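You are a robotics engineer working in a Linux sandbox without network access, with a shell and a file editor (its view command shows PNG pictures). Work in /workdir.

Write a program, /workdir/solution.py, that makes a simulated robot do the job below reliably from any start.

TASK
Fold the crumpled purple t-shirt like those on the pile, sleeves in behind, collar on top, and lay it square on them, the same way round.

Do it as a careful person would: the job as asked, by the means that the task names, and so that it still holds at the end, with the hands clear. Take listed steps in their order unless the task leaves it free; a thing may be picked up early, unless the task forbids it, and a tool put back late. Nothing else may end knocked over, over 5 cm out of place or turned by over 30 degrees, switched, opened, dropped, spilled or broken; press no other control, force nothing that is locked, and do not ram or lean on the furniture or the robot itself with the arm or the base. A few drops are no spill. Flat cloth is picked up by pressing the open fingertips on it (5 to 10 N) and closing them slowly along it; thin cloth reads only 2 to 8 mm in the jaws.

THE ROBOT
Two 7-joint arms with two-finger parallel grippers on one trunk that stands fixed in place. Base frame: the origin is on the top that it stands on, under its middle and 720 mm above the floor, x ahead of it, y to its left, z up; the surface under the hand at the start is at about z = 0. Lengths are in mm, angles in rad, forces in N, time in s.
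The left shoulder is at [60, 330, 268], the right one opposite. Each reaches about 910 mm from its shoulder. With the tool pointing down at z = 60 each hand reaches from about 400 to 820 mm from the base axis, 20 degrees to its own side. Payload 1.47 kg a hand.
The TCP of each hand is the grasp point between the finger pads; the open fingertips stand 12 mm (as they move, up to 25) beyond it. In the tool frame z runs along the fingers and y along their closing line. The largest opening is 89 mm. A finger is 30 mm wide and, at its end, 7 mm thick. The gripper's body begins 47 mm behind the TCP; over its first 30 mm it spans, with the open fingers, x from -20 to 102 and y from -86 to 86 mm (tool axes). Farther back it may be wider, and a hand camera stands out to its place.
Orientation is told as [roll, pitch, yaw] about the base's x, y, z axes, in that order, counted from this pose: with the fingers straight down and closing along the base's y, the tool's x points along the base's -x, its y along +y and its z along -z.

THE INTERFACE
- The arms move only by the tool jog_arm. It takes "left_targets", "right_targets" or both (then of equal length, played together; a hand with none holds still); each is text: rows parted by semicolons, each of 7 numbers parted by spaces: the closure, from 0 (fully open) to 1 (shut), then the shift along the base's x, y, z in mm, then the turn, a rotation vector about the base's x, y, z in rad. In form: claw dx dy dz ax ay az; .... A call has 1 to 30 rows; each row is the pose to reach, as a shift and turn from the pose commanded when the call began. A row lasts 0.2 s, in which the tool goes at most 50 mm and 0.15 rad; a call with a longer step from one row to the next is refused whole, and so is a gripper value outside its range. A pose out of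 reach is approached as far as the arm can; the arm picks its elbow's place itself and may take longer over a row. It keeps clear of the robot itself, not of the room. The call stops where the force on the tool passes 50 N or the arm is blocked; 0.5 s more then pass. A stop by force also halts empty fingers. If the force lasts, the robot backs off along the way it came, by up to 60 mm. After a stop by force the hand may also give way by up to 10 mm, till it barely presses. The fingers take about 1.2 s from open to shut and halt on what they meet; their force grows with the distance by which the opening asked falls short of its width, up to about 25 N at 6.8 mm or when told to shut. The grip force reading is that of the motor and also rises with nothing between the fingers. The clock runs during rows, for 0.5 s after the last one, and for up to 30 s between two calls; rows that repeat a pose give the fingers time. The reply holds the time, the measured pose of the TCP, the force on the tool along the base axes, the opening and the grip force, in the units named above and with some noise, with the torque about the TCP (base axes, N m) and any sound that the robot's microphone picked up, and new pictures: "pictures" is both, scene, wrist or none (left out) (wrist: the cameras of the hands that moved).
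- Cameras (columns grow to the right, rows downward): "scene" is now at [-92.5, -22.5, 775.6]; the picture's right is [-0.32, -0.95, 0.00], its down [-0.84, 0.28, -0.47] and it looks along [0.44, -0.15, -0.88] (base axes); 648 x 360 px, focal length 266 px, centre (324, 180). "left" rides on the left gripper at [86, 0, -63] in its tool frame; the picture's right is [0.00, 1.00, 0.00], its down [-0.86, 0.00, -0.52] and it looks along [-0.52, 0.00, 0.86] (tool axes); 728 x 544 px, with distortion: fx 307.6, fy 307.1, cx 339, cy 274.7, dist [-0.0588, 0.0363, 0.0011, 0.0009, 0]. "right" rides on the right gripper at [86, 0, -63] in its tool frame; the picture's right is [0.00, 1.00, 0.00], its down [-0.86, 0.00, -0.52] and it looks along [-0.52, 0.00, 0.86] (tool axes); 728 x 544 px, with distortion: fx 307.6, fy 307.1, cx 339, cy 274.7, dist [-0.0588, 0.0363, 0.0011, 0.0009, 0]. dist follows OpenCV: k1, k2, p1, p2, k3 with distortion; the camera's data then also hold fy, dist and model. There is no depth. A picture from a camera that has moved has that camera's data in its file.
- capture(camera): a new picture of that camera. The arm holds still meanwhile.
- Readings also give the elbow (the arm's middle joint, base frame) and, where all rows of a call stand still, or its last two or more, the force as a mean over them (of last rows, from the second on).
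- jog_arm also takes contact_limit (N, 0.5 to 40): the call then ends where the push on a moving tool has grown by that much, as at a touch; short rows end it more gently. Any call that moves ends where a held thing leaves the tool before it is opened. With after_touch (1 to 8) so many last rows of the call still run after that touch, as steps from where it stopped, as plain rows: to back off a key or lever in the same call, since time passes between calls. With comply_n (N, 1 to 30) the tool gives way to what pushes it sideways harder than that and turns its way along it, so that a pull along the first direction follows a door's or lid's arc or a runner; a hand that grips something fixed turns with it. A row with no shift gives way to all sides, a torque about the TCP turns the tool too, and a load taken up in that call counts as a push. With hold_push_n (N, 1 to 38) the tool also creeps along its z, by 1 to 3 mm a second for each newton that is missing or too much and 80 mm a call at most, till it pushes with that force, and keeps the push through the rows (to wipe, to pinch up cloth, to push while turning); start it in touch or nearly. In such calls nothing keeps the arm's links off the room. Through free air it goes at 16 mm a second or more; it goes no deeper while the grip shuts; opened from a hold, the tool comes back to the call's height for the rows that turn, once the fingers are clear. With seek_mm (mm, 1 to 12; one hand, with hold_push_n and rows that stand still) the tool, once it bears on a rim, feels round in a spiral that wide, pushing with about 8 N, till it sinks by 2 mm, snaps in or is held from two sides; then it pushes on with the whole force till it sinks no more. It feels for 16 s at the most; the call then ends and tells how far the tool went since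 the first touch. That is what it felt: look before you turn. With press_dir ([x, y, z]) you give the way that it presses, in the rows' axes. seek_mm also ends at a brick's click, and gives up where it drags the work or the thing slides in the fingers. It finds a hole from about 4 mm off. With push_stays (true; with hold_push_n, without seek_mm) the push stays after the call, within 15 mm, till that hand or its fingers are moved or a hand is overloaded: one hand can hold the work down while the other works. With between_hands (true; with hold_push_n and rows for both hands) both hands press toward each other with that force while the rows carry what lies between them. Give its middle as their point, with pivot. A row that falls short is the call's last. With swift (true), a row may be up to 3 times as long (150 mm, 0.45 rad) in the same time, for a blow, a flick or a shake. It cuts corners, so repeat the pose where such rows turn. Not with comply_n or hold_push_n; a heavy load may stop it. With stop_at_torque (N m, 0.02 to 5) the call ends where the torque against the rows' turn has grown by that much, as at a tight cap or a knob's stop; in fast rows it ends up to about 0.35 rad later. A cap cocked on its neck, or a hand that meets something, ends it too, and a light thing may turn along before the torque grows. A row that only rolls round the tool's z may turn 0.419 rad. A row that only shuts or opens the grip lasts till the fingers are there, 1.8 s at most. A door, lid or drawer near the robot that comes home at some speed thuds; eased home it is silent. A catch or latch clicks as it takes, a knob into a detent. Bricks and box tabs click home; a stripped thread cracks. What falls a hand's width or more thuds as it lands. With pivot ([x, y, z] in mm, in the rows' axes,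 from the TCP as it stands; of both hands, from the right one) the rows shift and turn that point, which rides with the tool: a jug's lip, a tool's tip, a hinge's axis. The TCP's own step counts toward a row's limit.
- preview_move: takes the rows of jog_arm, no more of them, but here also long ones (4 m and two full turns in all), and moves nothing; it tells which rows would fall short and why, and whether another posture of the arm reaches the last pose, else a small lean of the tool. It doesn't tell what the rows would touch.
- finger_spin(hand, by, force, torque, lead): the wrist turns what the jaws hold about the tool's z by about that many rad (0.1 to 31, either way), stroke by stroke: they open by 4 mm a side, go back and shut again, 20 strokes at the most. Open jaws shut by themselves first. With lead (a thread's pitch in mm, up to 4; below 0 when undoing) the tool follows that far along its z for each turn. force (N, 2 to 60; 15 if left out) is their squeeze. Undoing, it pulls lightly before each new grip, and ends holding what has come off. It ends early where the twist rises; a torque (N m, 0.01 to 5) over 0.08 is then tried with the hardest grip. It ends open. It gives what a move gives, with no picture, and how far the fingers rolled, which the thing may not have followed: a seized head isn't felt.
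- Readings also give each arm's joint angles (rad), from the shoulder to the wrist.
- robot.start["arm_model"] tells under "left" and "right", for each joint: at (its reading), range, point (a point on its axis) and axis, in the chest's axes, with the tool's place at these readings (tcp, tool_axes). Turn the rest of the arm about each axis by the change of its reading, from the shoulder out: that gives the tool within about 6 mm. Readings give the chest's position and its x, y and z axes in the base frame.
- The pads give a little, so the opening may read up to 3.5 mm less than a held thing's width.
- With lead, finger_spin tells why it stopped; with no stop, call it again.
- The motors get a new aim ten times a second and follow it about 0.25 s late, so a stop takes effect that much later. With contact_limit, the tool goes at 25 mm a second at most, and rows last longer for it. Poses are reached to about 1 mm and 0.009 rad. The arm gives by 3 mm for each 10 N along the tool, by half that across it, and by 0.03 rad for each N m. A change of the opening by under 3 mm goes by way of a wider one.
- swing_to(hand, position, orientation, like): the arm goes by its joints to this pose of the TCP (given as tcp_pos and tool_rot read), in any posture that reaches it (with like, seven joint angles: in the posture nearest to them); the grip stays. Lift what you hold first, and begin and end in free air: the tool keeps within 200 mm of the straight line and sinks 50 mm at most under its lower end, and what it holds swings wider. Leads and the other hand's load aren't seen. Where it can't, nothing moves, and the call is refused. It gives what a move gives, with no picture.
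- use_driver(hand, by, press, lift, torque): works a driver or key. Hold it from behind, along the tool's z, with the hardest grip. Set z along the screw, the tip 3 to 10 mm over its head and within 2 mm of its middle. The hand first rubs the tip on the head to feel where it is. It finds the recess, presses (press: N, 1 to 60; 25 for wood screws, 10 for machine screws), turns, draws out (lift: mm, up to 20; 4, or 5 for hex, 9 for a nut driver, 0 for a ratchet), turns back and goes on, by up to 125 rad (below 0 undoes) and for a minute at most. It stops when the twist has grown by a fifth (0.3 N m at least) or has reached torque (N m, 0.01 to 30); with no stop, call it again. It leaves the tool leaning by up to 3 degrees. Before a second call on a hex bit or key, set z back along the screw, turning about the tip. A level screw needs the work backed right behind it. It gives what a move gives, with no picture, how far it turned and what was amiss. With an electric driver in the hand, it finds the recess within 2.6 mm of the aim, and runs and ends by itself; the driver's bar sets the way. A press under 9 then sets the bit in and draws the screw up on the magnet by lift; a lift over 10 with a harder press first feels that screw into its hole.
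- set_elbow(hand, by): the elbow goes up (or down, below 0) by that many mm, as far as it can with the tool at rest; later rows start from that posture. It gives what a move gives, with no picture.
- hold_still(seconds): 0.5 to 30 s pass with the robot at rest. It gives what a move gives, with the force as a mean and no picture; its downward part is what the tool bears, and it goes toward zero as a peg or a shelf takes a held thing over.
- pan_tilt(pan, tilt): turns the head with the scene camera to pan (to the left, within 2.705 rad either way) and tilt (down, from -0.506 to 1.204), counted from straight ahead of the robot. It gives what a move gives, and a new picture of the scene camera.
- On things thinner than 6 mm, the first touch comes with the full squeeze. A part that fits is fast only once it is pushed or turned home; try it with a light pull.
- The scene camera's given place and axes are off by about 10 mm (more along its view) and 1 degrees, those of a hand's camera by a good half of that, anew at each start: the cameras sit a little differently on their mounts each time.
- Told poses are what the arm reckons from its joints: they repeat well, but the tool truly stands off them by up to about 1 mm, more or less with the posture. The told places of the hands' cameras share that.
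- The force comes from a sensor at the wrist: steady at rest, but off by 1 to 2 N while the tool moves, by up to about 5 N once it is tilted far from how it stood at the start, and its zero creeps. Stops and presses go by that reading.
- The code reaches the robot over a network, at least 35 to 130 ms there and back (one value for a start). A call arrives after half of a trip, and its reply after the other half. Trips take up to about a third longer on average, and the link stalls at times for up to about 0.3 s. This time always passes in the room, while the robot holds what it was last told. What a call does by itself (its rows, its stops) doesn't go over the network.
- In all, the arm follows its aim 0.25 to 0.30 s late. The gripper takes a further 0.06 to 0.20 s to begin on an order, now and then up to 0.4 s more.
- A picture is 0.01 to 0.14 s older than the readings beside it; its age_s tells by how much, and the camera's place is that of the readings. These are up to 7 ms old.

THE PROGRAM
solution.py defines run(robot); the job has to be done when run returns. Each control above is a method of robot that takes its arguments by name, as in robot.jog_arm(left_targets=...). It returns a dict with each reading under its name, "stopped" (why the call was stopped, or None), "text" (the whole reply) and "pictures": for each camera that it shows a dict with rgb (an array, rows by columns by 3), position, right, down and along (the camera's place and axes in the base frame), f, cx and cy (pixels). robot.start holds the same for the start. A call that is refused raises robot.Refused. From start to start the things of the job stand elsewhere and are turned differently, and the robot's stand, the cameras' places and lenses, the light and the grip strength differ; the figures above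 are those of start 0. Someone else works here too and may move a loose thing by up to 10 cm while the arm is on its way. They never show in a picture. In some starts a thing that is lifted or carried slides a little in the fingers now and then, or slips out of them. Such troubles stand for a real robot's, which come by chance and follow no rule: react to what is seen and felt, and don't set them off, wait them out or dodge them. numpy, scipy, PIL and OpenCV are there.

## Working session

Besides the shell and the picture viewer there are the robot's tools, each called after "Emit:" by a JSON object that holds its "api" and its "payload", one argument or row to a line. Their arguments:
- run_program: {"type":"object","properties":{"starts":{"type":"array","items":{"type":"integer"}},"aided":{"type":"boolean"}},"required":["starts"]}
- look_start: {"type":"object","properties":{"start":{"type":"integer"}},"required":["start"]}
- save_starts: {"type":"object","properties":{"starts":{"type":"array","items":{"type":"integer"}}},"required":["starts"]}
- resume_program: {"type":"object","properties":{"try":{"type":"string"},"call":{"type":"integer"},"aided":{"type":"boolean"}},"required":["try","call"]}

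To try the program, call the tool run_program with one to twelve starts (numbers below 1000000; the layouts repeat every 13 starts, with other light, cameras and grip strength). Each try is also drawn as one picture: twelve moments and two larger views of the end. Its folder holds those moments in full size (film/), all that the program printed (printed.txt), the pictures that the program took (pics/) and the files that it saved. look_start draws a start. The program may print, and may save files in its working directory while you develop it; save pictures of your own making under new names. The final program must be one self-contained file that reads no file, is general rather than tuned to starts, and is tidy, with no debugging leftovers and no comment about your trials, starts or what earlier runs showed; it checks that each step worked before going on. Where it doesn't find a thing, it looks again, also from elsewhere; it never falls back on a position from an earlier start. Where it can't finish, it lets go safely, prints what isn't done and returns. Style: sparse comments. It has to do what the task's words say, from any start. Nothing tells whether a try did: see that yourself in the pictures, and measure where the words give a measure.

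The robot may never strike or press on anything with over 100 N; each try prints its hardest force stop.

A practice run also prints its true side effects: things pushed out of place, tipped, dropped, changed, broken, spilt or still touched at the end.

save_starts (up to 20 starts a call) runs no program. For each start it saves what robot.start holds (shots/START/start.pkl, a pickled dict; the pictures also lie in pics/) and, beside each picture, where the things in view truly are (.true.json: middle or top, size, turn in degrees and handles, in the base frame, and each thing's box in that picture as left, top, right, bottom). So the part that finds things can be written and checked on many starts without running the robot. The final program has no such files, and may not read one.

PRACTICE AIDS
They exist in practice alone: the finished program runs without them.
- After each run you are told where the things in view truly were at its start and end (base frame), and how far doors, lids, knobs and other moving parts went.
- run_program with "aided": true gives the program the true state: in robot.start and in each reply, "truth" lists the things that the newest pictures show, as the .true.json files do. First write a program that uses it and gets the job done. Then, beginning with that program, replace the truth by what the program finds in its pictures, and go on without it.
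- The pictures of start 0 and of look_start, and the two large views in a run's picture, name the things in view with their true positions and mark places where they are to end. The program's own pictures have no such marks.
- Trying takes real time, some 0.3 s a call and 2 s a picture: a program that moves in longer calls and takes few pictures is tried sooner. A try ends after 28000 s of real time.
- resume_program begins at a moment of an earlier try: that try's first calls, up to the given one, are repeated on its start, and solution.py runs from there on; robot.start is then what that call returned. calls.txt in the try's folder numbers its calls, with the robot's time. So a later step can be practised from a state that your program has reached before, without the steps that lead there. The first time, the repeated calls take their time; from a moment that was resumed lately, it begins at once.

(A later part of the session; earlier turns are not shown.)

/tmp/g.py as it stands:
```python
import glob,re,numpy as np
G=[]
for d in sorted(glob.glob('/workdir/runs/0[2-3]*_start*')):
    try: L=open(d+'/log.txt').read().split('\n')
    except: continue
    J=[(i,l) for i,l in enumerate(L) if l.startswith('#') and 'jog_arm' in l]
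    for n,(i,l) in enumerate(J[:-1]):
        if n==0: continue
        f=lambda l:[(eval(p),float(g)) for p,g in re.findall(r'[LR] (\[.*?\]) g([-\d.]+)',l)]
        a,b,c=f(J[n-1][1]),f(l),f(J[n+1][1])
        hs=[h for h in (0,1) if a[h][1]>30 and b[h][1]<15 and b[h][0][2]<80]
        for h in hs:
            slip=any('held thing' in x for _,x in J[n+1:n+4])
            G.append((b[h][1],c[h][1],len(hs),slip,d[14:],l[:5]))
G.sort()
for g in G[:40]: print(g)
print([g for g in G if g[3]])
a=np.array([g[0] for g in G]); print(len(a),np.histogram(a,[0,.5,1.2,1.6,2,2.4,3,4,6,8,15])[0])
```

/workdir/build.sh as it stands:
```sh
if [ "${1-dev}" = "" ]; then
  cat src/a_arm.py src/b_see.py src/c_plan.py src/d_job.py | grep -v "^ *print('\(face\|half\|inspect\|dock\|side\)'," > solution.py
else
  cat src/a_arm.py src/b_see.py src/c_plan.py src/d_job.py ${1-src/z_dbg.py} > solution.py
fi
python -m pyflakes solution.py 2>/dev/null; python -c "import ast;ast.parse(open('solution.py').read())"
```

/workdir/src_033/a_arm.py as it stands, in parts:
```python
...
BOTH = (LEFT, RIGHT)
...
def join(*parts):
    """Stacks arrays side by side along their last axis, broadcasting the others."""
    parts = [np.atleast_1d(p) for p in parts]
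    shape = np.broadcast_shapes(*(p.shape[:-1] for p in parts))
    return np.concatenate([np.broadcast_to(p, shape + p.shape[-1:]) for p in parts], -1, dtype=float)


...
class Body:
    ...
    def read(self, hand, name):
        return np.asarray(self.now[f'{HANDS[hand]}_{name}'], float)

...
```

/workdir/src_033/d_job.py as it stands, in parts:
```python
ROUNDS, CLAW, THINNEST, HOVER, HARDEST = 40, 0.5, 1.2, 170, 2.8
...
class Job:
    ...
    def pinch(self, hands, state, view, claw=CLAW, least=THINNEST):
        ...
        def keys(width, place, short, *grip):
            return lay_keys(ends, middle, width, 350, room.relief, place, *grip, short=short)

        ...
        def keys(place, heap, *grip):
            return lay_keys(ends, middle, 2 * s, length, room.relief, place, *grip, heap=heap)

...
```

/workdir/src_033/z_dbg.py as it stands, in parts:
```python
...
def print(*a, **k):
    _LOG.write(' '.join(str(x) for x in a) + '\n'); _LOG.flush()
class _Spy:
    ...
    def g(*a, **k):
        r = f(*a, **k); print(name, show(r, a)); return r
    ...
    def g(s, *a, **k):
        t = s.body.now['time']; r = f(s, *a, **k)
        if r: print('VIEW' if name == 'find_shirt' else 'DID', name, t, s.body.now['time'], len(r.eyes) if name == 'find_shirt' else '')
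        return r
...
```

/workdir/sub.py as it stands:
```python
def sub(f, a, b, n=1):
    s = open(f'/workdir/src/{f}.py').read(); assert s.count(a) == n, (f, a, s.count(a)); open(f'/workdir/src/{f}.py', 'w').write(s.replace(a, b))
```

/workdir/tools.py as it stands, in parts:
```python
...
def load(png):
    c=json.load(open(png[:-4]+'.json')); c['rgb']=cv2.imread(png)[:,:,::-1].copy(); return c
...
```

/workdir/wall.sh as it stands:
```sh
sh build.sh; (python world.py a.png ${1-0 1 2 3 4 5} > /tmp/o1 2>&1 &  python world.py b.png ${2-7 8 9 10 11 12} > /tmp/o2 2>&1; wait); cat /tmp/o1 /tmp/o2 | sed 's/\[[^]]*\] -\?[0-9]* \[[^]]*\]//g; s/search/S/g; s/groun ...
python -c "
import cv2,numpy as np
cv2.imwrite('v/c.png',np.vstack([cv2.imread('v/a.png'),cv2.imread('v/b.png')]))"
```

View /workdir/v/a.png

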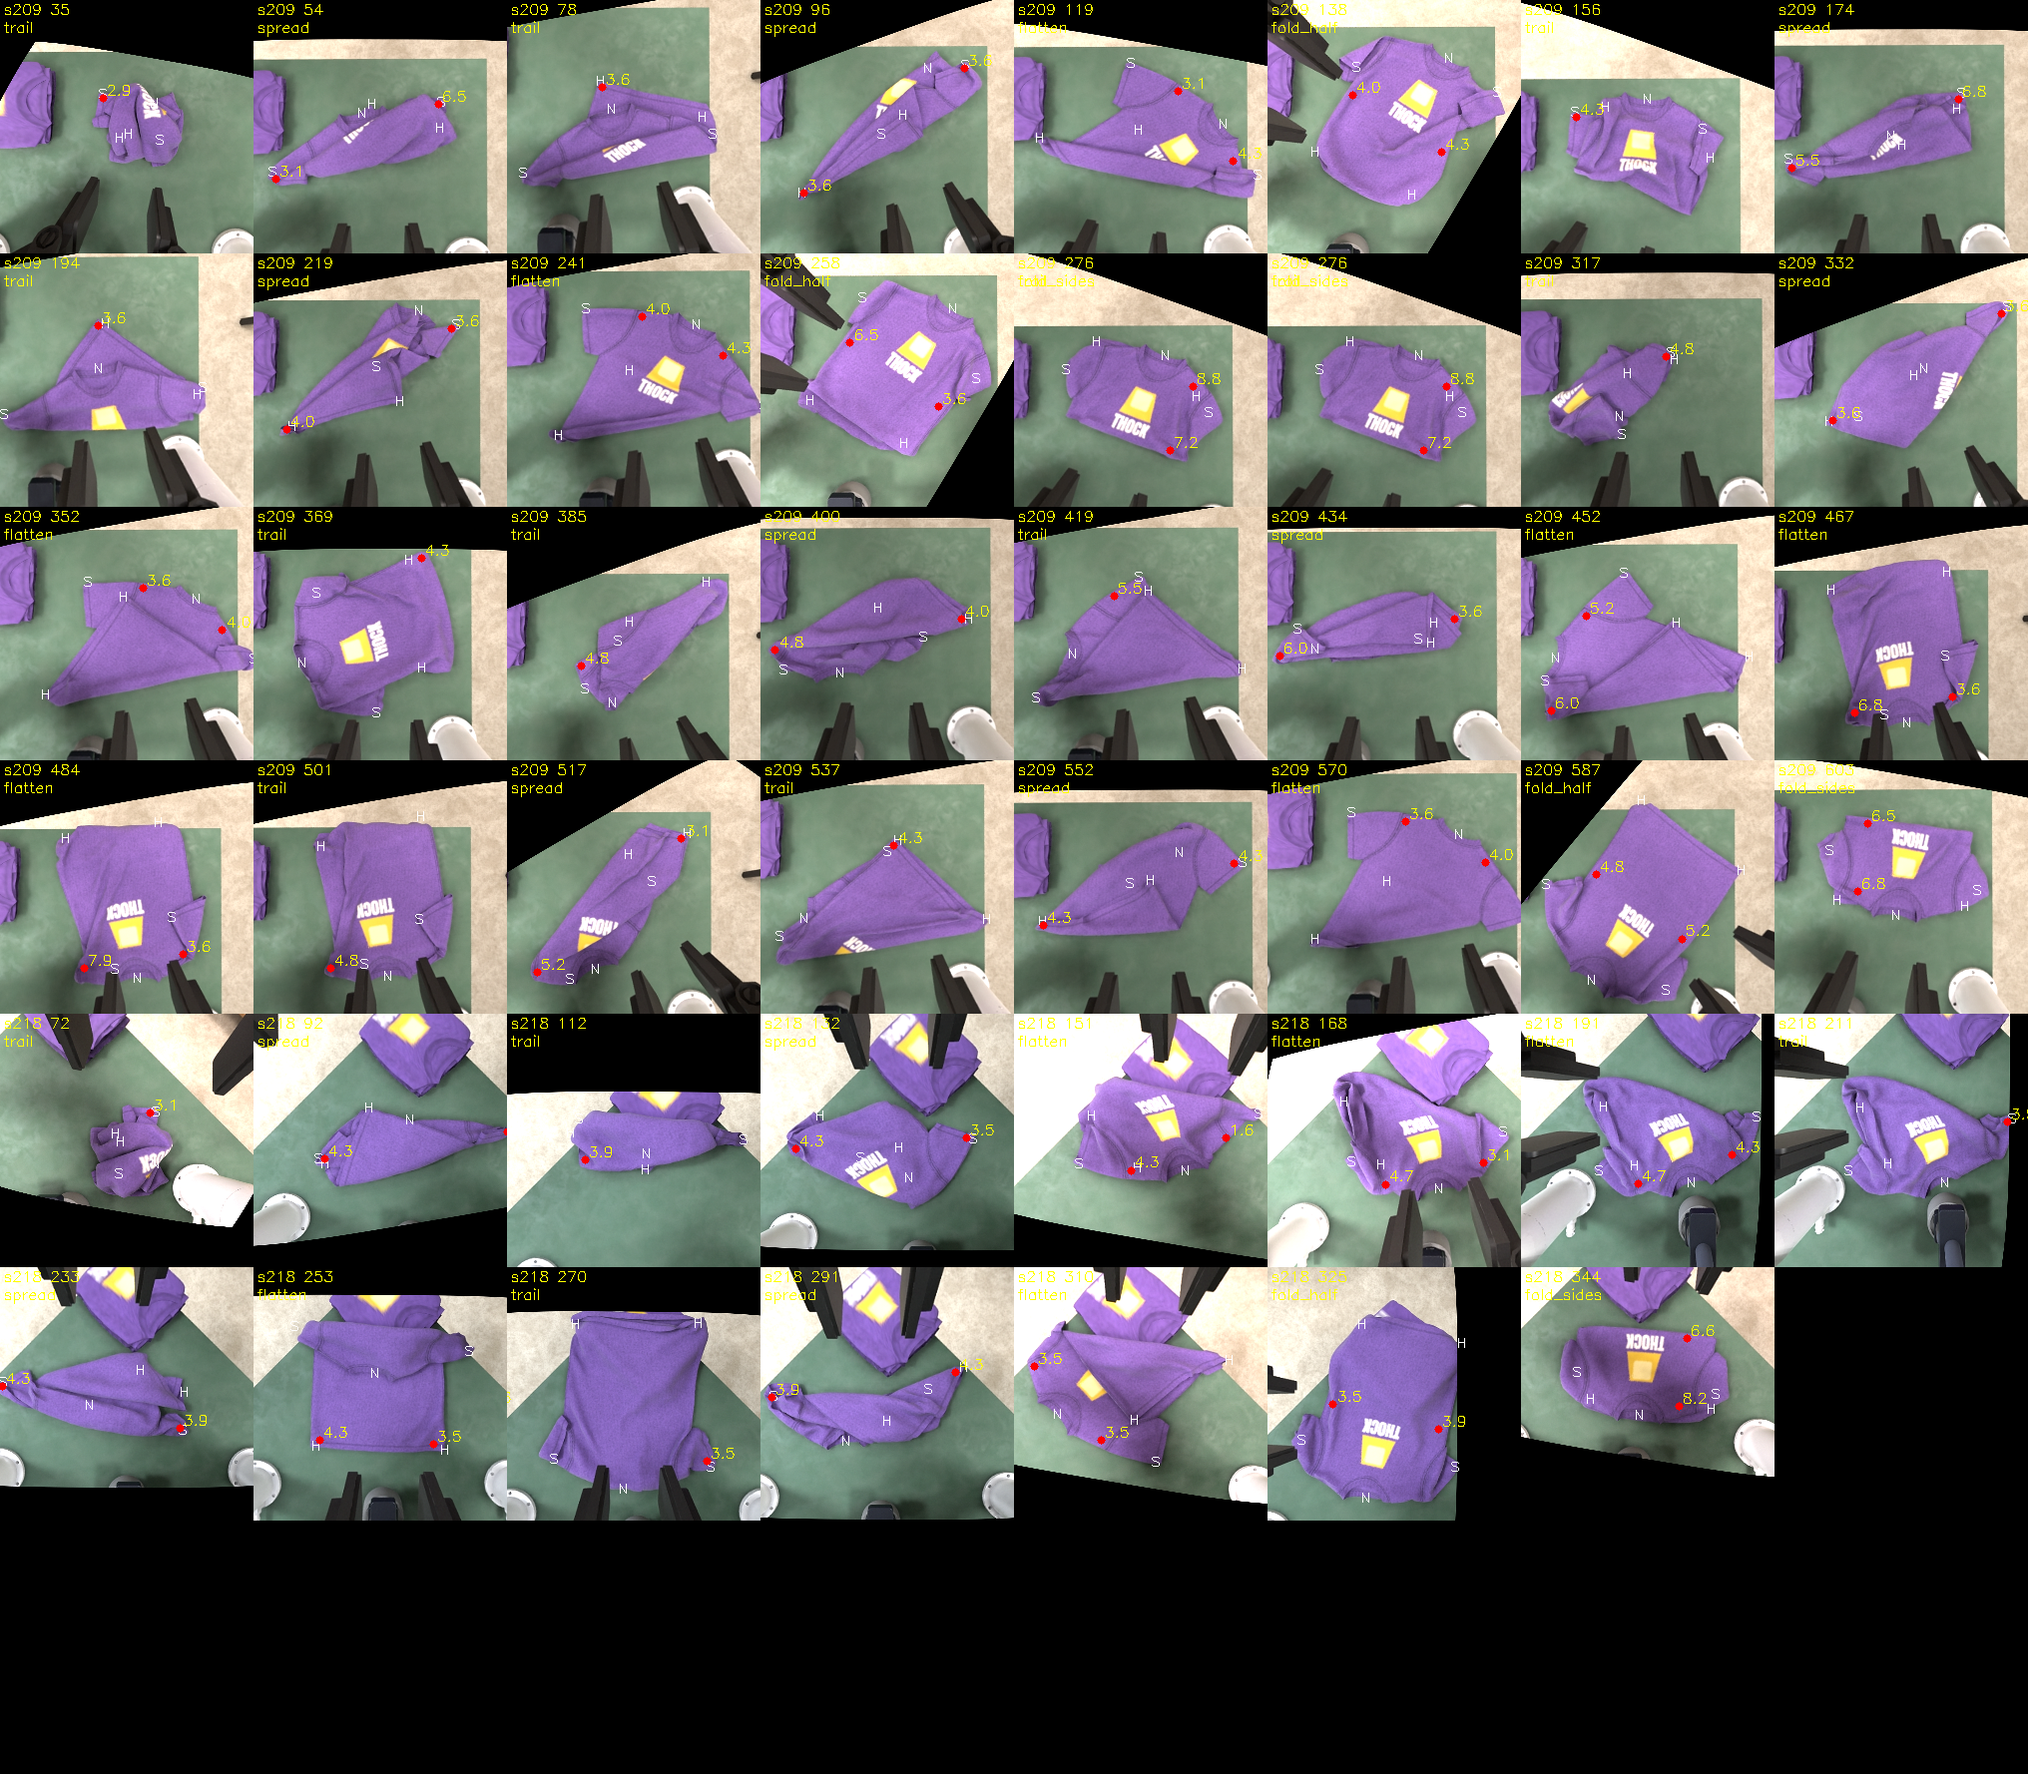

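```bash
cd /workdir && cat > /tmp/edge.py <<'EOF'
import glob,re,sys,numpy as np,cv2
sys.path.insert(0,'/workdir')
for d in sorted(glob.glob('/workdir/runs/03[1-3]*_start*'),key=lambda d:int(d.split('start')[1])%13):
    k=int(d.split('start')[1])%13; T=np.load(f'/workdir/v/table{0 if k==6 else k}.npy').astype(np.float32)
    out=[];cur=[]
    for l in open(d+'/log.txt'):
        if l.startswith('#') and 'jog_arm' in l:
            hs=[(np.array(eval(p)),float(g)) for p,g in re.findall(r'[LR] (\[.*?\]) g([-\d.]+)',l)]
            held=[p for p,g in hs if g<12]
            if held and held[0][2]>100:
                cur.append(min(cv2.pointPolygonTest(T,tuple(map(float,p[:2])),True) for p in [np.mean(held,0)]))
        if l.startswith('search') : pass
        if l.startswith('DID') or 'held thing' in l and l[0]=='a':
            if cur: out.append((l.split()[1][:2] if l[0]=='D' else 'XX')+f'{min(cur):.0f}')
            cur=[]
    print(k,d[14:],' '.join(out))
EOF
python /tmp/edge.py; python -c "
import numpy as np
for k in (3,10,8,0,1,4,5): print(k,np.load(f'/workdir/v/table{k}.npy').round().tolist())"
```

```text
0 031_start169 tr9 sp11 fl-40 fl-28 fl-25 fo-41 fo144
0 033_start208 tr5 sp-9 fl259 tr9 fl-45 fl286 sp205 fo-29 fo142
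0 032_start182 tr3 sp244 tr-9 sp-10 tr-11 sp-2 tr-5 tr-11
1 033_start209 tr13 sp48 tr22 sp46 fl351 fo57 tr14 sp36 tr20 sp28 fl351 fo55 fo139 tr21 tr311 sp31 fl98 tr308 tr10 sp34 tr4 sp33 fl15 fl16 fl12 tr21 sp35 tr15 sp37 fl64 fo252 fo139
1 032_start183 tr-3 sp33 tr262 sp16 tr-1 sp6 fl54 fo110 fo109
2 033_start210 tr275 sp310 fo90 fo110
2 031_start171 tr269 sp315 fo92 fo118
3 033_start211 tr51 sp340 tr134 sp343 tr85 sp333 tr24 sp334 fl314 XX104
3 031_start185 tr130 sp342 fl328 fo314 fo61
3 031_start172 tr40 sp337 tr46 sp334 fl-3 fo317 fo64
3 032_start198 tr22 sp332 fl325 tr-11 sp323 fl300 fo124 fo70
4 032_start186 tr14 sp68 fl171 fl50 fl38 fo189 fo114
4 033_start212 tr9 sp344 fo186 fo114
5 032_start187 tr328 sp67 tr290 sp56 fl349 fo272 fo110
5 033_start213 tr302 sp87 fl28 tr358 sp355 fl114 fo293 fo109 tr180 tr266 sp85 fl25 fo300 fo109 tr181 tr261 sp360 fl10 fo305 fo109 tr179 tr256 sp87 fl313 fo302 fo109 tr186 tr252 sp360 fl21 fo302 fo109 tr179 tr262 sp359 tr188 sp85 fl314 fo244 fo163
5 031_start174 tr330 sp77 tr188 sp83 fl361 fo241 fo164
6 032_start188 tr6 sp11 fl-40 fo-32 fo123
6 031_start175 tr9 sp-8 fl-44 fo-38 fo139
7 031_start176 tr252 sp297 fo-46 fo199
7 033_start215 tr271 sp337 fo131 fo218
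8 033_start216 tr256 sp166 fl346 fo324 fo117
8 031_start177 tr265 sp169 fl124 tr22 sp322 fl113 fo334 fo115 tr30 tr30 sp326 fl83 fo342 sp187 fo321
8 032_start203 tr251 sp325 fl78 fo345 fo145 tr22 tr30 sp68 fl362 fo331 fo117
8 032_start190 tr226 sp339 fl77 fo329 fo115
9 032_start191 tr326 sp343 fo73 fo256
9 033_start217 tr337 sp358 fo88 fo261
9 031_start178 tr337 sp101 tr360 sp367 fl378 fo89 fo263
10 031_start192 tr31 sp332 fl13 fo312 fo50 tr16 tr21 sp331 fl326 fo151 fo53 tr24 tr124 sp330 tr119
10 033_start218 tr58 sp328 tr104 sp324 fl7 fl2 fl3 tr106 sp323 fl326 tr12 sp324 fl6 fo315 fo39
10 031_start179 tr43 sp331 fl0 fo313 fo52
10 032_start205 tr112 sp325 fl327 fo324 tr-13 sp327 tr-5 sp327 tr3 fl311 tr14 sp331 tr-6 sp322
11 032_start180 tr247 sp33 fl13 fo-25 fo207
11 033_start219 tr215 sp287 fo131 fo213
12 033_start220 tr392 sp97 fl184 fo303 fo141
12 031_start181 tr379 sp76 fl176 fo341 fo151 tr318 tr348 sp77 fl63 fo305 fo149
12 032_start194 tr369 sp96 fl186 tr372 sp99 fl181 fo324 tr193 tr279 sp98 fl179 fo300 fo146
3 [[86.0, -468.0], [622.0, 64.0], [628.0, 92.0], [-170.0, 898.0], [-200.0, 898.0], [-200.0, -204.0], [60.0, -466.0]]
10 [[86.0, -538.0], [622.0, -6.0], [628.0, 20.0], [-32.0, 682.0], [-200.0, 834.0], [-200.0, -274.0], [44.0, -520.0]]
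8 [[230.0, -608.0], [762.0, -78.0], [768.0, -50.0], [-172.0, 898.0], [-200.0, 898.0], [-200.0, -194.0], [200.0, -604.0]]
0 [[472.0, 412.0], [-200.0, 410.0], [-200.0, -386.0], [472.0, -384.0], [486.0, -372.0], [492.0, 388.0]]
1 [[574.0, 408.0], [-200.0, 406.0], [-198.0, -384.0], [574.0, -382.0], [588.0, -370.0], [592.0, 374.0]]
4 [[690.0, 394.0], [672.0, 410.0], [568.0, 412.0], [-200.0, 410.0], [-200.0, -386.0], [676.0, -382.0], [694.0, -358.0]]
5 [[646.0, -390.0], [664.0, -342.0], [674.0, 174.0], [662.0, 536.0], [624.0, 898.0], [-132.0, 898.0], [-132.0, -378.0], [-108.0, -392.0]]
```

```bash
cd /workdir && cat >> /tmp/g.py <<'EOF'
import collections
R=collections.defaultdict(list)
for g in G: R[g[4]].append(g[0])
print(sorted(collections.Counter(g[0] for g in G if 1.8<g[0]<3.2).items()))
for k,v in sorted(R.items(),key=lambda kv:np.percentile(kv[1],30))[:14]: print(k,[x for x in v if x>0][:22])
EOF
python /tmp/g.py | tail -15
```

```text
[(1.9, 4), (2.0, 6), (2.1, 2), (2.3, 10), (2.4, 31), (2.5, 4), (2.6, 16), (2.7, 28), (2.8, 27), (2.9, 19), (3.0, 9), (3.1, 43)]
028_start112 [1.6, 2.4, 3.2, 4.0, 4.0]
028_start105 [2.7]
028_start133 [1.5, 3.6, 4.8]
033_start215 [2.7, 2.7, 3.0, 4.2, 4.6, 6.5, 6.8]
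029_start166 [2.1, 2.8, 2.8, 2.8, 3.1, 3.1, 3.1, 3.5, 3.5, 3.5, 3.5, 3.8, 3.8, 3.8, 3.8, 4.5, 4.5, 6.3]
033_start217 [2.4, 3.1, 3.1, 4.3, 4.3, 5.2, 6.8]
029_start105 [2.4, 2.7, 2.7, 2.7, 2.7, 3.1, 3.1, 3.7, 3.7, 3.7, 3.7, 3.7, 3.7, 4.1, 4.1, 4.4, 4.4, 4.4, 4.4, 4.8]
028_start104 [3.1]
026_start35 [2.6, 2.6, 3.3, 4.0, 4.0, 5.9, 6.3]
032_start182 [2.1, 2.4, 3.1, 3.5, 3.5, 3.8, 3.8, 3.8, 3.8, 4.5, 4.5, 5.2, 5.2]
021_start62 [1.3, 1.9, 1.9, 2.9, 3.2, 3.2, 3.2, 3.2, 3.2, 3.5, 3.5, 3.5, 3.5, 3.5, 3.5, 4.0, 4.0, 4.0, 4.5, 4.5, 4.5, 4.5]
029_start106 [1.7, 1.7, 2.0, 3.2, 3.2, 3.2, 3.2, 3.5, 3.5, 3.5, 3.5, 4.1, 4.1, 4.1, 4.1, 4.1, 4.3, 4.9, 5.2, 5.2]
029_start112 [2.4, 2.4, 2.4, 2.8, 2.8, 3.2, 3.2, 3.2, 3.2, 3.2, 3.2, 3.2, 3.2, 3.2, 3.6, 4.0, 6.0, 6.4]
032_start198 [2.4, 2.8, 3.2, 3.2, 3.2, 3.6, 3.6, 3.6, 3.6, 4.0, 4.0, 4.4, 6.8, 7.6]
```

```bash
cd /workdir && cat > /tmp/e.py <<'EOF'
from sub import sub
sub('d_job', "ROUNDS, CLAW, THINNEST, HOVER, HARDEST = 40, 0.5, 1.2, 170, 2.8", "ROUNDS, CLAW, HOVER, HARDEST = 40, 0.5, 170, 2.8\nFIRM, THINNEST = 2.2, 1.4  # Openings, in mm, on a pinch of cloth; the thinner one has to do at the second attempt.")
sub('d_job', "claw=CLAW, least=THINNEST):", "claw=CLAW, least=FIRM):")
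sub('d_job', """        if np.any(np.array([self.body.read(h, 'finger_gap') for h in hands]) < least):
""", """        gaps = np.array([self.body.read(h, 'finger_gap') for h in hands])
        self.missed = bool(np.any(gaps < (THINNEST if self.missed else least)))
        if self.missed:
""")
sub('d_job', """        least, self.missed = THINNEST if self.missed else (5.2, 3.5)[::int(way)], True
        self.pinch(BOTH, keys[0], view, 0.4, least)
        self.expected, self.missed = None, False
""", """        self.pinch(BOTH, keys[0], view, 0.4, (5.2, 3.5)[::int(way)])
        self.expected = None
""")
sub('d_job', "loads[hand] > THINNEST:", "loads[hand] > THINNEST / 2:")
sub('../tins', "P,fold,top=h;", "P,fold,top,_=h;")
EOF
python /tmp/e.py; python tins.py 033; python fin.py v/a.png 033 208,209,210,212,213,215,216,217,218,219,220
```

```text
033s208 232  u 0.52 [(-2, -18, -0.05)] true [-108. -121.] [115. 107.] N [  6. 120.] 83.0 0.29 [-242    9   -8   -2   -3    1]
033s209 298  u 1.11 [(-3, -7, -0.26)] true [ -97. -127.] [109. 122.] N [ 13. 124.] 88.0 0.29 [-243    9  -19   -9    6    1]
033s209 626  u 0.60 [(-6, -20, -0.07)] true [-101. -123.] [103. 114.] N [  5. 123.] 78.0 0.29 [-246    8  -18  -19    5    1]
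033s210 134  u 0.62 [(5, -16, -0.03)] true [ -97. -118.] [107. 112.] N [  8. 123.] 88.0 0.28 [-245    8  -14  -14    1    1]
033s212 127  u 0.67 [(12, -22, 0.06)] true [ -98. -127.] [ 97. 115.] N [ 19. 126.] 81.0 0.27 [-249   13  -11  -25   -4    2]
033s213 210  u 0.52 [(5, -20, 0.02)] true [ -99. -121.] [108. 125.] N [  9. 117.] 83.0 0.28 [-244   13   -9   -1   -3    2]
033s213 331  u 1.10 [(5, -14, 0.08)] true [-104. -132.] [ 91. 118.] N [  9. 128.] 87.0 0.3 [-251    8  -16  -25    0    4]
033s213 445  u 0.48 [(8, -18, 0.08)] true [ -99. -113.] [106. 122.] N [  3. 116.] 85.0 0.28 [-238    8   -6   -3   -4    6]
033s213 560  u 0.52 [(8, -12, 0.05)] true [ -97. -113.] [106. 113.] N [  7. 121.] 96.0 0.28 [-250    6  -14  -18   -7    3]
033s213 669  u 0.43 [(-3, -11, -0.09)] true [ -99. -111.] [ 99. 125.] N [ 12. 113.] 89.0 0.29 [-244    6   -4   -7    9    2]
033s213 839  u 0.44 [(-8, -17, -0.06)] true [-105. -124.] [104. 110.] N [  7. 113.] 83.0 0.29 [-246    6  -13  -20    5    2]
033s215 144  u 0.68 [(10, -19, 0.02)] true [-101. -126.] [ 97. 124.] N [ 16. 119.] 79.0 0.27 [-244    7   -5   -6   -4    2]
033s216 140  u 0.91 [(14, -12, 0.12)] true [ -96. -104.] [ 95. 121.] N [ 11. 130.] 84.0 0.27 [-245    5  -20  -13    0    2]
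033s217 142  u 0.40 [(11, -21, 0.06)] true [ -94. -116.] [ 99. 120.] N [ 15. 118.] 92.0 0.26 [-243    7   -7   -4   -3    1]
033s218 370  u 0.51 [(9, -17, -0.02)] true [ -98. -104.] [111. 122.] N [ 11. 117.] 84.0 0.29 [-239    3  -15   -2    1    1]
033s219 143  u 0.85 [(9, -17, -0.0)] true [-102. -114.] [118. 105.] N [ 18. 122.] 82.0 0.28 [-246    7  -21  -21   -2    3]
033s220 160  u 0.88 [(-4, -12, -0.02)] true [-106. -127.] [103. 117.] N [ 10. 126.] 80.0 0.3 [-252    6  -17  -29   -2    1]
28
```

View /workdir/v/a.png

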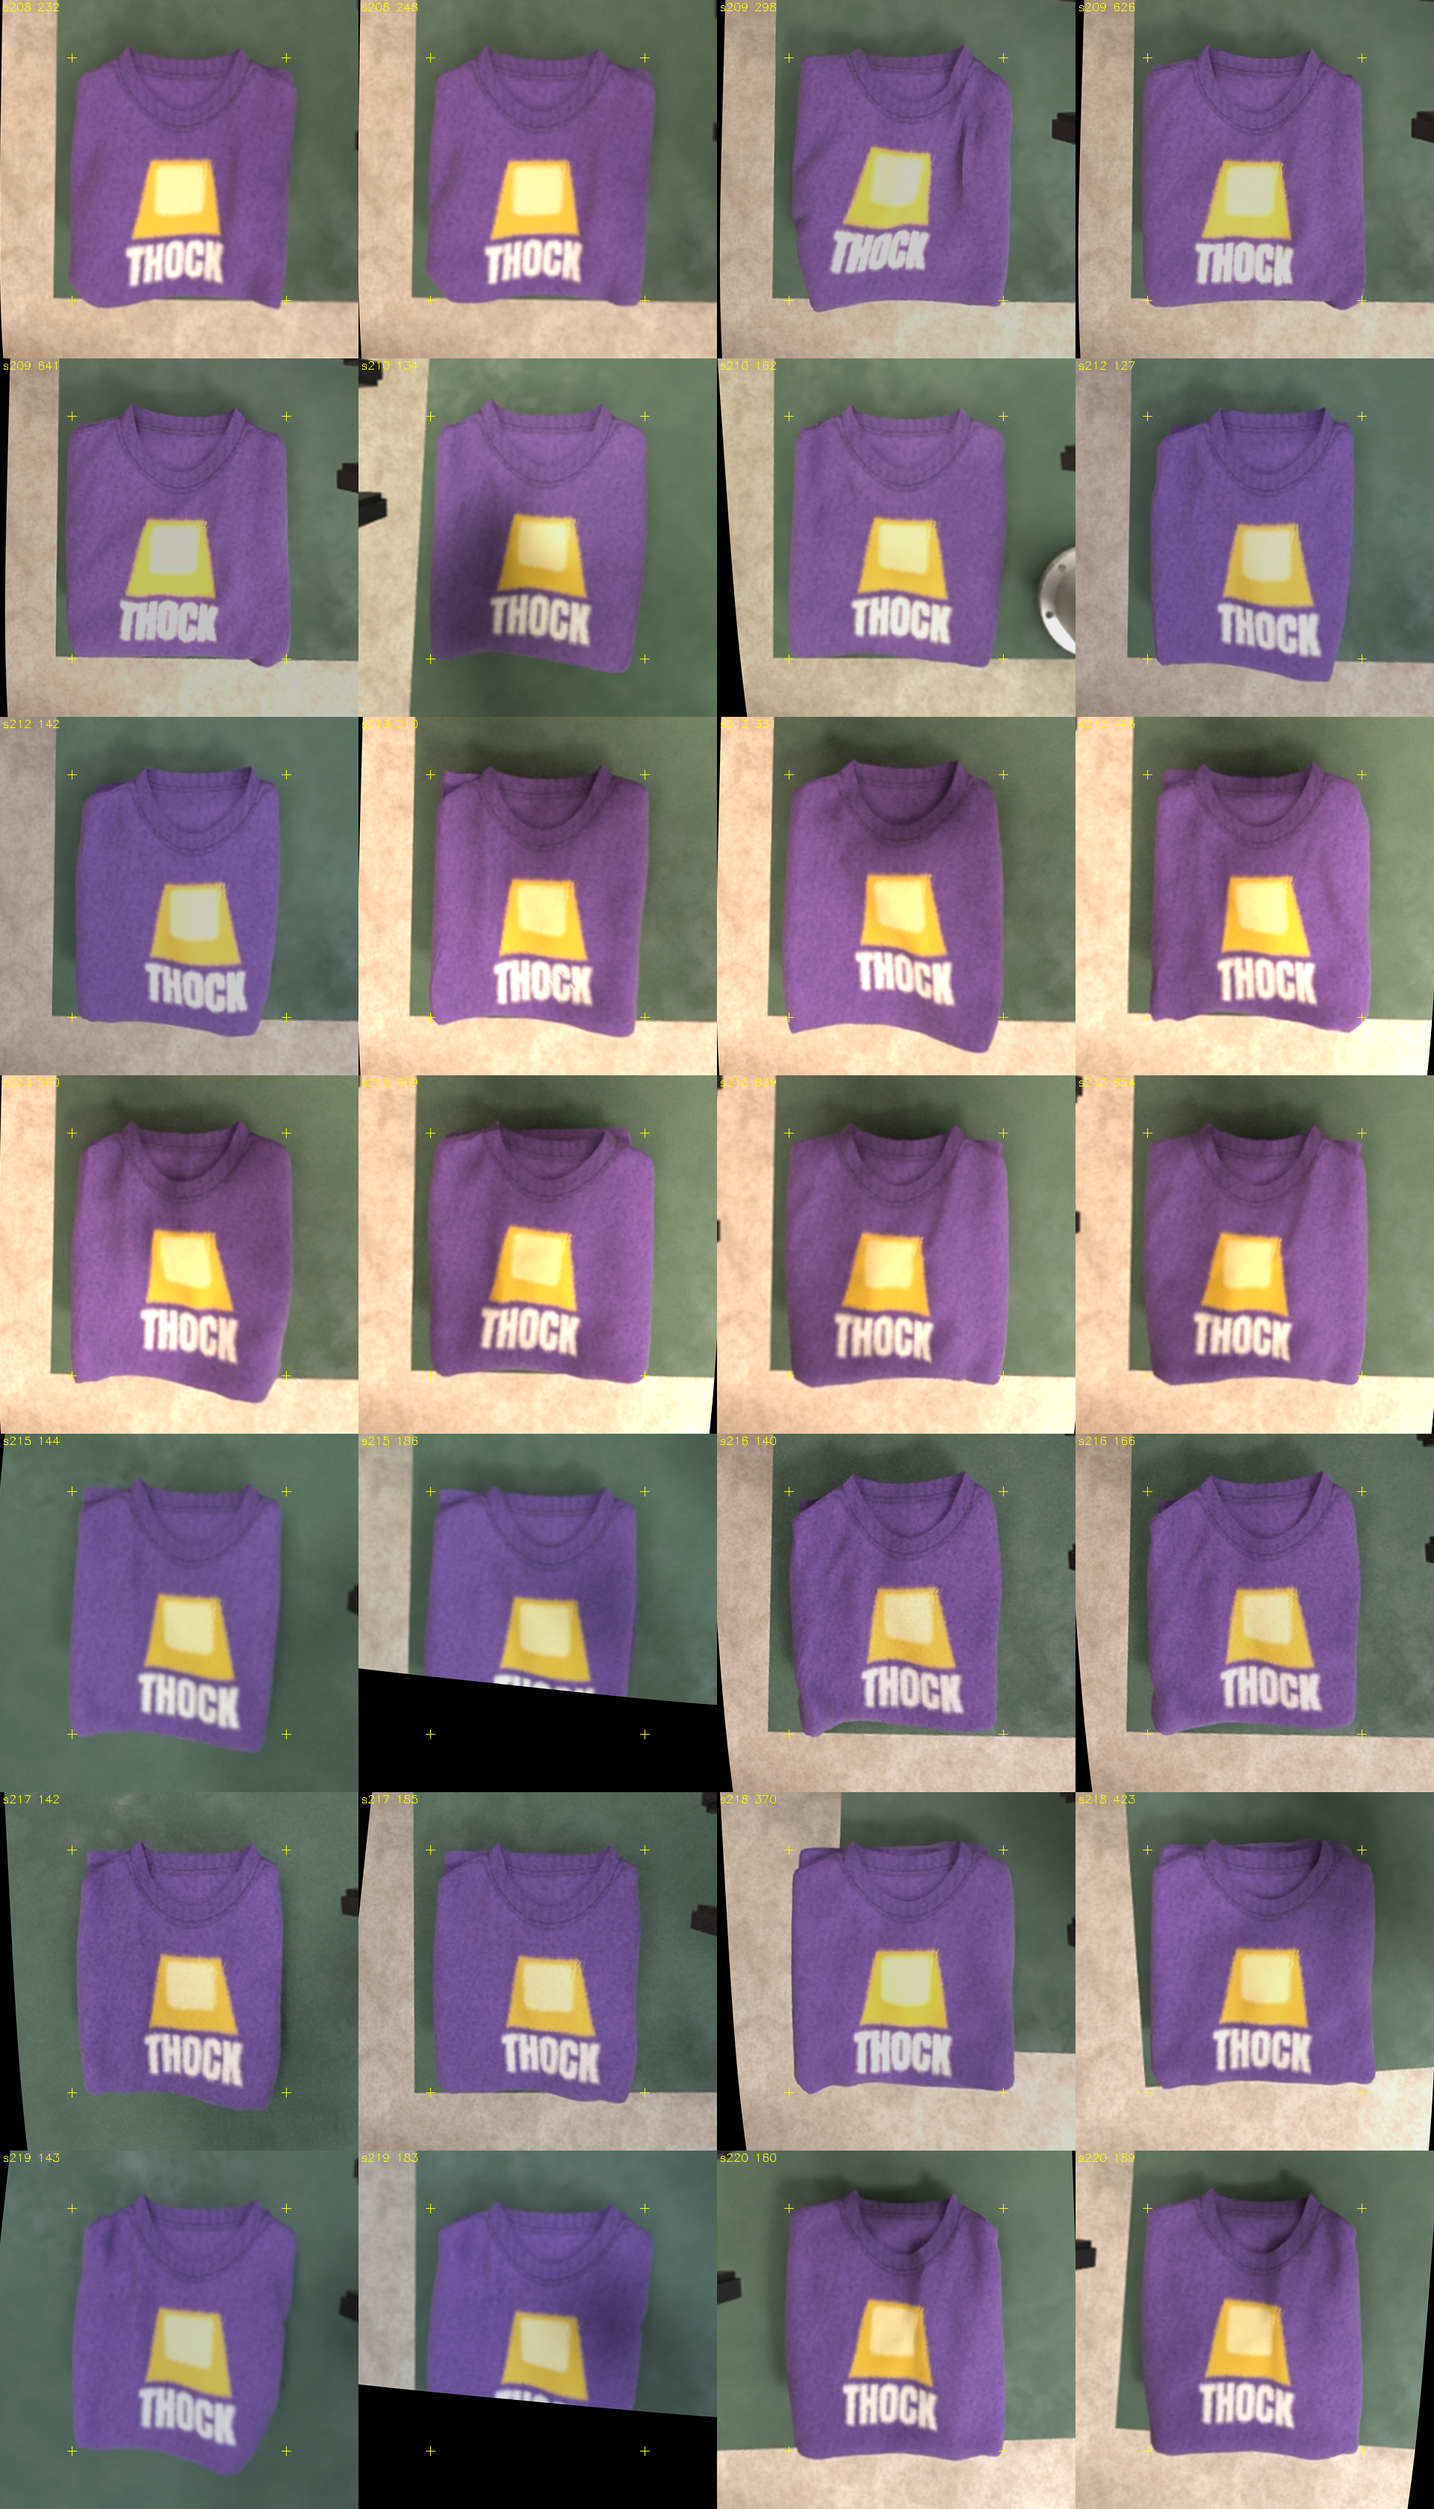

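```bash
cd /workdir && python - <<'EOF'
from sub import sub
sub('d_job', "# So far, in mm, four layers of cloth go on along leaning fingers before they hang.", "# How far, in mm, four layers of cloth follow leaning fingers before they hang.")
EOF
sh wall.sh "3 0 12" "10 5 7" | sed 's/| why[^|]*//g; s/| S [^|]*//g; s/| side[^|]*//g' | cut -c1-300; sh build.sh ""; awk 'length>120' solution.py; grep -n "#" solution.py; grep -c '_Spy\|log.txt' solution.py; cp -r src src_034; cp solution.py final_034.py
```

```text
3 0 [430.  73.] real 9 sim 280 dock ((2.1298378), [(0, (-45.0)), (1, (-75.0))]) | make_room | trail | spread | flatten | fold_half | fold_sides 
0 0 [349. 256.] real 9 sim 219 S 0.63 g 0.08  | trail | spread | flatten | fold_half | fold_sides 
12 0 [ 555. -295.] real 10 sim 247 S 3.92 g 0.04  | trail | spread | flatten | dock ((0.7748815), [(0, (75.0))]) | fold_half | dock ((0.7822933), [(0, (75.0))]) | fold_sides 
10 0 [428.   1.] real 9 sim 282 dock ((1.976288), [(0, (-75.0)), (1, (-45.0))]) | make_room | trail | spread | flatten | fold_half | fold_sides 
5 0 [ 505. -249.] real 9 sim 214 S 5.14 g 0.03  | trail | spread | flatten | fold_half | fold_sides 
7 0 [283. 564.] real 12 sim 318 S 0.07 g 0.01  | trail | spread | flatten | flatten | dock ((2.5839286), [(1, (420.0)), (0, (120.0))]) | fold_half | dock ((2.6115592), [(1, (435.0)), (0, (120.0))]) | fold_sides 
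18:# A hand's state: fingertip x, y, z, the bearing of its camera, and the lean (x, y) of its fingers.
306:# The shirt's pattern: s runs across it, l toward the collar, from the middle of the neck points.
895:FIRM, THINNEST = 2.2, 1.4  # Openings, in mm, on a pinch of cloth; the thinner one has to do at the second attempt.
896:STIFF = 12  # How far, in mm, four layers of cloth follow leaning fingers before they hang.
919:    # Looking
1014:    # Handling
1212:            # Where a side is folded over, its shoulder is free only near the neck.
1305:        # The upper pinch has to reach the hem as well, which ends the lower the longer the fold is.
0
```

Emit:
{"api": "run_program", "payload": {
  "starts": [221,222,223,224,225,226,228,229,230,231,232,233]
}}

```text
start 221: the program ran to its end; ended at 289 s after 131 calls; force stops 0; side effects: none; picture: runs/034_start221/film.png
truly, at the start (base frame, mm): purple t-shirt middle [333.0, -56.0, 24.0], its own corners (two of the hem, then the upper outer ends) [[333.0, 13.0, 1.0], [332.0, -13.0, 2.0], [282.0, -81.0, 1.0], [453.0, 0.0, 1.0]], the middle of its top edge [374.0, -110.0, 2.0], 20% lying open; folded purple t-shirt middle [349.0, 256.0, 31.0], turned -179.0 degrees; folded purple t-shirt middle [352.0, 258.0, 10.0], turned 179.0 degrees
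truly, at the end (base frame, mm): purple t-shirt middle [346.0, 258.0, 55.0], its own corners (two of the hem, then the upper outer ends) [[350.0, 147.0, 43.0], [295.0, 135.0, 42.0], [371.0, 244.0, 60.0], [340.0, 246.0, 42.0]], the middle of its top edge [357.0, 143.0, 52.0], 27% lying open; folded purple t-shirt middle [349.0, 256.0, 31.0], turned -179.0 degrees; folded purple t-shirt middle [352.0, 258.0, 10.0], turned 179.0 degrees

start 222: the program ran to its end; ended at 354 s after 157 calls; force stops 0; side effects: none; picture: runs/034_start222/film.png
truly, at the start (base frame, mm): purple t-shirt middle [394.0, -85.0, 24.0], its own corners (two of the hem, then the upper outer ends) [[364.0, -22.0, 1.0], [374.0, -46.0, 2.0], [359.0, -129.0, 1.0], [477.0, 18.0, 1.0]], the middle of its top edge [454.0, -115.0, 2.0], 20% lying open; folded purple t-shirt middle [449.0, 256.0, 31.0], turned -179.0 degrees; folded purple t-shirt middle [452.0, 259.0, 10.0], turned 179.0 degrees
truly, at the end (base frame, mm): purple t-shirt middle [446.0, 256.0, 53.0], its own corners (two of the hem, then the upper outer ends) [[428.0, 150.0, 43.0], [350.0, 182.0, 46.0], [457.0, 247.0, 59.0], [441.0, 219.0, 42.0]], the middle of its top edge [447.0, 137.0, 52.0], 29% lying open; folded purple t-shirt middle [449.0, 256.0, 31.0], turned -179.0 degrees; folded purple t-shirt middle [452.0, 259.0, 10.0], turned 179.0 degrees

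start 223: the program ran to its end; ended at 294 s after 133 calls; force stops 0; side effects: none; picture: runs/034_start223/film.png
truly, at the start (base frame, mm): purple t-shirt middle [458.0, 153.0, 24.0], its own corners (two of the hem, then the upper outer ends) [[424.0, 213.0, 1.0], [436.0, 191.0, 2.0], [426.0, 107.0, 1.0], [534.0, 262.0, 1.0]], the middle of its top edge [520.0, 127.0, 2.0], 21% lying open; folded purple t-shirt middle [278.0, 427.0, 31.0], turned -134.0 degrees; folded purple t-shirt middle [279.0, 432.0, 10.0], turned -136.0 degrees
truly, at the end (base frame, mm): purple t-shirt middle [270.0, 434.0, 53.0], its own corners (two of the hem, then the upper outer ends) [[394.0, 398.0, 43.0], [324.0, 376.0, 43.0], [291.0, 436.0, 42.0], [274.0, 401.0, 59.0]], the middle of its top edge [356.0, 341.0, 43.0], 29% lying open; folded purple t-shirt middle [281.0, 429.0, 31.0], turned -134.0 degrees; folded purple t-shirt middle [286.0, 427.0, 10.0], turned -136.0 degrees

start 224: the program ran to its end; ended at 638 s after 294 calls; force stops 0; side effects: none; picture: runs/034_start224/film.png
truly, at the start (base frame, mm): purple t-shirt middle [162.0, -144.0, 24.0], its own corners (two of the hem, then the upper outer ends) [[209.0, -94.0, 1.0], [191.0, -112.0, 2.0], [108.0, -128.0, 1.0], [287.0, -185.0, 1.0]], the middle of its top edge [155.0, -211.0, 2.0], 21% lying open; folded purple t-shirt middle [427.0, 75.0, 31.0], turned 136.0 degrees; folded purple t-shirt middle [432.0, 75.0, 10.0], turned 134.0 degrees
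truly, at the end (base frame, mm): purple t-shirt middle [440.0, 87.0, 52.0], its own corners (two of the hem, then the upper outer ends) [[346.0, 8.0, 42.0], [311.0, 60.0, 42.0], [470.0, 81.0, 43.0], [392.0, 93.0, 47.0]], the middle of its top edge [353.0, 17.0, 53.0], 29% lying open

start 225: the program ran to its end; ended at 302 s after 132 calls; force stops 0; side effects: none; picture: runs/034_start225/film.png
truly, at the start (base frame, mm): purple t-shirt middle [455.0, -39.0, 24.0], its own corners (two of the hem, then the upper outer ends) [[462.0, 30.0, 1.0], [459.0, 4.0, 2.0], [402.0, -58.0, 1.0], [580.0, 5.0, 1.0]], the middle of its top edge [490.0, -96.0, 2.0], 20% lying open; folded purple t-shirt middle [549.0, 256.0, 31.0], turned -179.0 degrees; folded purple t-shirt middle [552.0, 259.0, 10.0], turned 179.0 degrees
truly, at the end (base frame, mm): purple t-shirt middle [550.0, 259.0, 52.0], its own corners (two of the hem, then the upper outer ends) [[608.0, 149.0, 43.0], [532.0, 153.0, 43.0], [562.0, 236.0, 42.0], [523.0, 252.0, 53.0]], the middle of its top edge [547.0, 137.0, 50.0], 29% lying open; folded purple t-shirt middle [549.0, 256.0, 31.0], turned -179.0 degrees; folded purple t-shirt middle [552.0, 259.0, 10.0], turned 179.0 degrees

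start 226: the program ran to its end; ended at 434 s after 185 calls; force stops 0; side effects: none; picture: runs/034_start226/film.png
truly, at the start (base frame, mm): purple t-shirt middle [198.0, -144.0, 24.0], its own corners (two of the hem, then the upper outer ends) [[266.0, -131.0, 1.0], [240.0, -135.0, 2.0], [164.0, -99.0, 1.0], [276.0, -250.0, 1.0]], the middle of its top edge [153.0, -194.0, 2.0], 21% lying open; folded purple t-shirt middle [505.0, -249.0, 31.0], turned 91.0 degrees; folded purple t-shirt middle [508.0, -253.0, 10.0], turned 89.0 degrees
truly, at the end (base frame, mm): purple t-shirt middle [512.0, -247.0, 53.0], its own corners (two of the hem, then the upper outer ends) [[427.0, -272.0, 50.0], [421.0, -212.0, 43.0], [504.0, -284.0, 42.0], [480.0, -222.0, 47.0]], the middle of its top edge [381.0, -244.0, 36.0], 29% lying open; folded purple t-shirt middle [505.0, -249.0, 31.0], turned 91.0 degrees; folded purple t-shirt middle [508.0, -253.0, 10.0], turned 89.0 degrees

start 228: the program ran to its end; ended at 337 s after 155 calls; force stops 0; side effects: none; picture: runs/034_start228/film.png
truly, at the start (base frame, mm): purple t-shirt middle [484.0, 322.0, 24.0], its own corners (two of the hem, then the upper outer ends) [[421.0, 351.0, 1.0], [444.0, 339.0, 2.0], [485.0, 265.0, 1.0], [483.0, 454.0, 1.0]], the middle of its top edge [550.0, 337.0, 2.0], 21% lying open; folded purple t-shirt middle [278.0, 569.0, 31.0], turned -134.0 degrees; folded purple t-shirt middle [279.0, 573.0, 10.0], turned -136.0 degrees
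truly, at the end (base frame, mm): purple t-shirt middle [272.0, 574.0, 53.0], its own corners (two of the hem, then the upper outer ends) [[388.0, 514.0, 43.0], [324.0, 485.0, 43.0], [271.0, 560.0, 42.0], [261.0, 540.0, 58.0]], the middle of its top edge [348.0, 477.0, 49.0], 28% lying open; folded purple t-shirt middle [278.0, 566.0, 31.0], turned -136.0 degrees; folded purple t-shirt middle [278.0, 560.0, 10.0], turned -137.0 degrees

start 229: the program ran to its end; ended at 991 s after 393 calls; force stops 0; side effects: none; picture: runs/034_start229/film.png
truly, at the start (base frame, mm): purple t-shirt middle [308.0, -290.0, 24.0], its own corners (two of the hem, then the upper outer ends) [[345.0, -232.0, 1.0], [330.0, -253.0, 2.0], [252.0, -284.0, 1.0], [439.0, -306.0, 1.0]], the middle of its top edge [314.0, -357.0, 2.0], 20% lying open; folded purple t-shirt middle [569.0, -66.0, 31.0], turned 136.0 degrees; folded purple t-shirt middle [573.0, -67.0, 10.0], turned 134.0 degrees
truly, at the end (base frame, mm): purple t-shirt middle [573.0, -58.0, 54.0], its own corners (two of the hem, then the upper outer ends) [[544.0, -180.0, 43.0], [515.0, -115.0, 46.0], [562.0, -83.0, 42.0], [545.0, -57.0, 63.0]], the middle of its top edge [479.0, -139.0, 45.0], 28% lying open

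start 230: the program ran to its end; ended at 324 s after 152 calls; force stops 0; side effects: none; picture: runs/034_start230/film.png
truly, at the start (base frame, mm): purple t-shirt middle [494.0, 196.0, 24.0], its own corners (two of the hem, then the upper outer ends) [[428.0, 216.0, 1.0], [452.0, 207.0, 2.0], [504.0, 140.0, 1.0], [474.0, 327.0, 1.0]], the middle of its top edge [557.0, 220.0, 2.0], 21% lying open; folded purple t-shirt middle [349.0, 498.0, 31.0], turned -134.0 degrees; folded purple t-shirt middle [349.0, 503.0, 10.0], turned -136.0 degrees
truly, at the end (base frame, mm): purple t-shirt middle [349.0, 500.0, 55.0], its own corners (two of the hem, then the upper outer ends) [[475.0, 450.0, 38.0], [416.0, 448.0, 43.0], [356.0, 474.0, 42.0], [345.0, 465.0, 66.0]], the middle of its top edge [428.0, 409.0, 45.0], 27% lying open; folded purple t-shirt middle [349.0, 497.0, 31.0], turned -133.0 degrees; folded purple t-shirt middle [351.0, 491.0, 10.0], turned -135.0 degrees

start 231: the program ran to its end; ended at 474 s after 219 calls; force stops 0; side effects: none; picture: runs/034_start231/film.png
truly, at the start (base frame, mm): purple t-shirt middle [144.0, -153.0, 24.0], its own corners (two of the hem, then the upper outer ends) [[201.0, -115.0, 1.0], [180.0, -128.0, 2.0], [95.0, -126.0, 1.0], [258.0, -221.0, 1.0]], the middle of its top edge [123.0, -218.0, 2.0], 21% lying open; folded purple t-shirt middle [427.0, 5.0, 31.0], turned 136.0 degrees; folded purple t-shirt middle [432.0, 4.0, 10.0], turned 134.0 degrees
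truly, at the end (base frame, mm): purple t-shirt middle [440.0, 17.0, 54.0], its own corners (two of the hem, then the upper outer ends) [[425.0, -76.0, 46.0], [339.0, -28.0, 43.0], [429.0, -28.0, 43.0], [430.0, 38.0, 62.0]], the middle of its top edge [350.0, -64.0, 53.0], 28% lying open
a move fell short

start 232: the program ran to its end; ended at 895 s after 388 calls; force stops 0; side effects: none; picture: runs/034_start232/film.png
truly, at the start (base frame, mm): purple t-shirt middle [425.0, 311.0, 24.0], its own corners (two of the hem, then the upper outer ends) [[370.0, 353.0, 1.0], [390.0, 337.0, 2.0], [414.0, 256.0, 1.0], [452.0, 441.0, 1.0]], the middle of its top edge [492.0, 312.0, 2.0], 21% lying open; folded purple t-shirt middle [278.0, 569.0, 31.0], turned -134.0 degrees; folded purple t-shirt middle [279.0, 573.0, 10.0], turned -136.0 degrees
truly, at the end (base frame, mm): purple t-shirt middle [266.0, 582.0, 52.0], its own corners (two of the hem, then the upper outer ends) [[357.0, 531.0, 43.0], [287.0, 497.0, 48.0], [287.0, 604.0, 42.0], [279.0, 528.0, 59.0]], the middle of its top edge [349.0, 479.0, 43.0], 30% lying open; folded purple t-shirt middle [278.0, 568.0, 31.0], turned -136.0 degrees; folded purple t-shirt middle [277.0, 562.0, 10.0], turned -137.0 degrees
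a pinch caught too little cloth
a move fell short
a move fell short

start 233: the program ran to its end; ended at 725 s after 304 calls; force stops 0; side effects: none; picture: runs/034_start233/film.png
truly, at the start (base frame, mm): purple t-shirt middle [249.0, -276.0, 24.0], its own corners (two of the hem, then the upper outer ends) [[307.0, -238.0, 1.0], [285.0, -251.0, 2.0], [200.0, -247.0, 1.0], [362.0, -344.0, 1.0]], the middle of its top edge [227.0, -339.0, 2.0], 21% lying open; folded purple t-shirt middle [555.0, -299.0, 31.0], turned 91.0 degrees; folded purple t-shirt middle [558.0, -303.0, 10.0], turned 89.0 degrees
truly, at the end (base frame, mm): purple t-shirt middle [570.0, -290.0, 53.0], its own corners (two of the hem, then the upper outer ends) [[450.0, -373.0, 43.0], [483.0, -275.0, 43.0], [539.0, -325.0, 42.0], [545.0, -272.0, 52.0]], the middle of its top edge [448.0, -298.0, 47.0], 29% lying open; folded purple t-shirt middle [567.0, -292.0, 31.0], turned 94.0 degrees; folded purple t-shirt middle [566.0, -292.0, 10.0], turned 92.0 degrees
```

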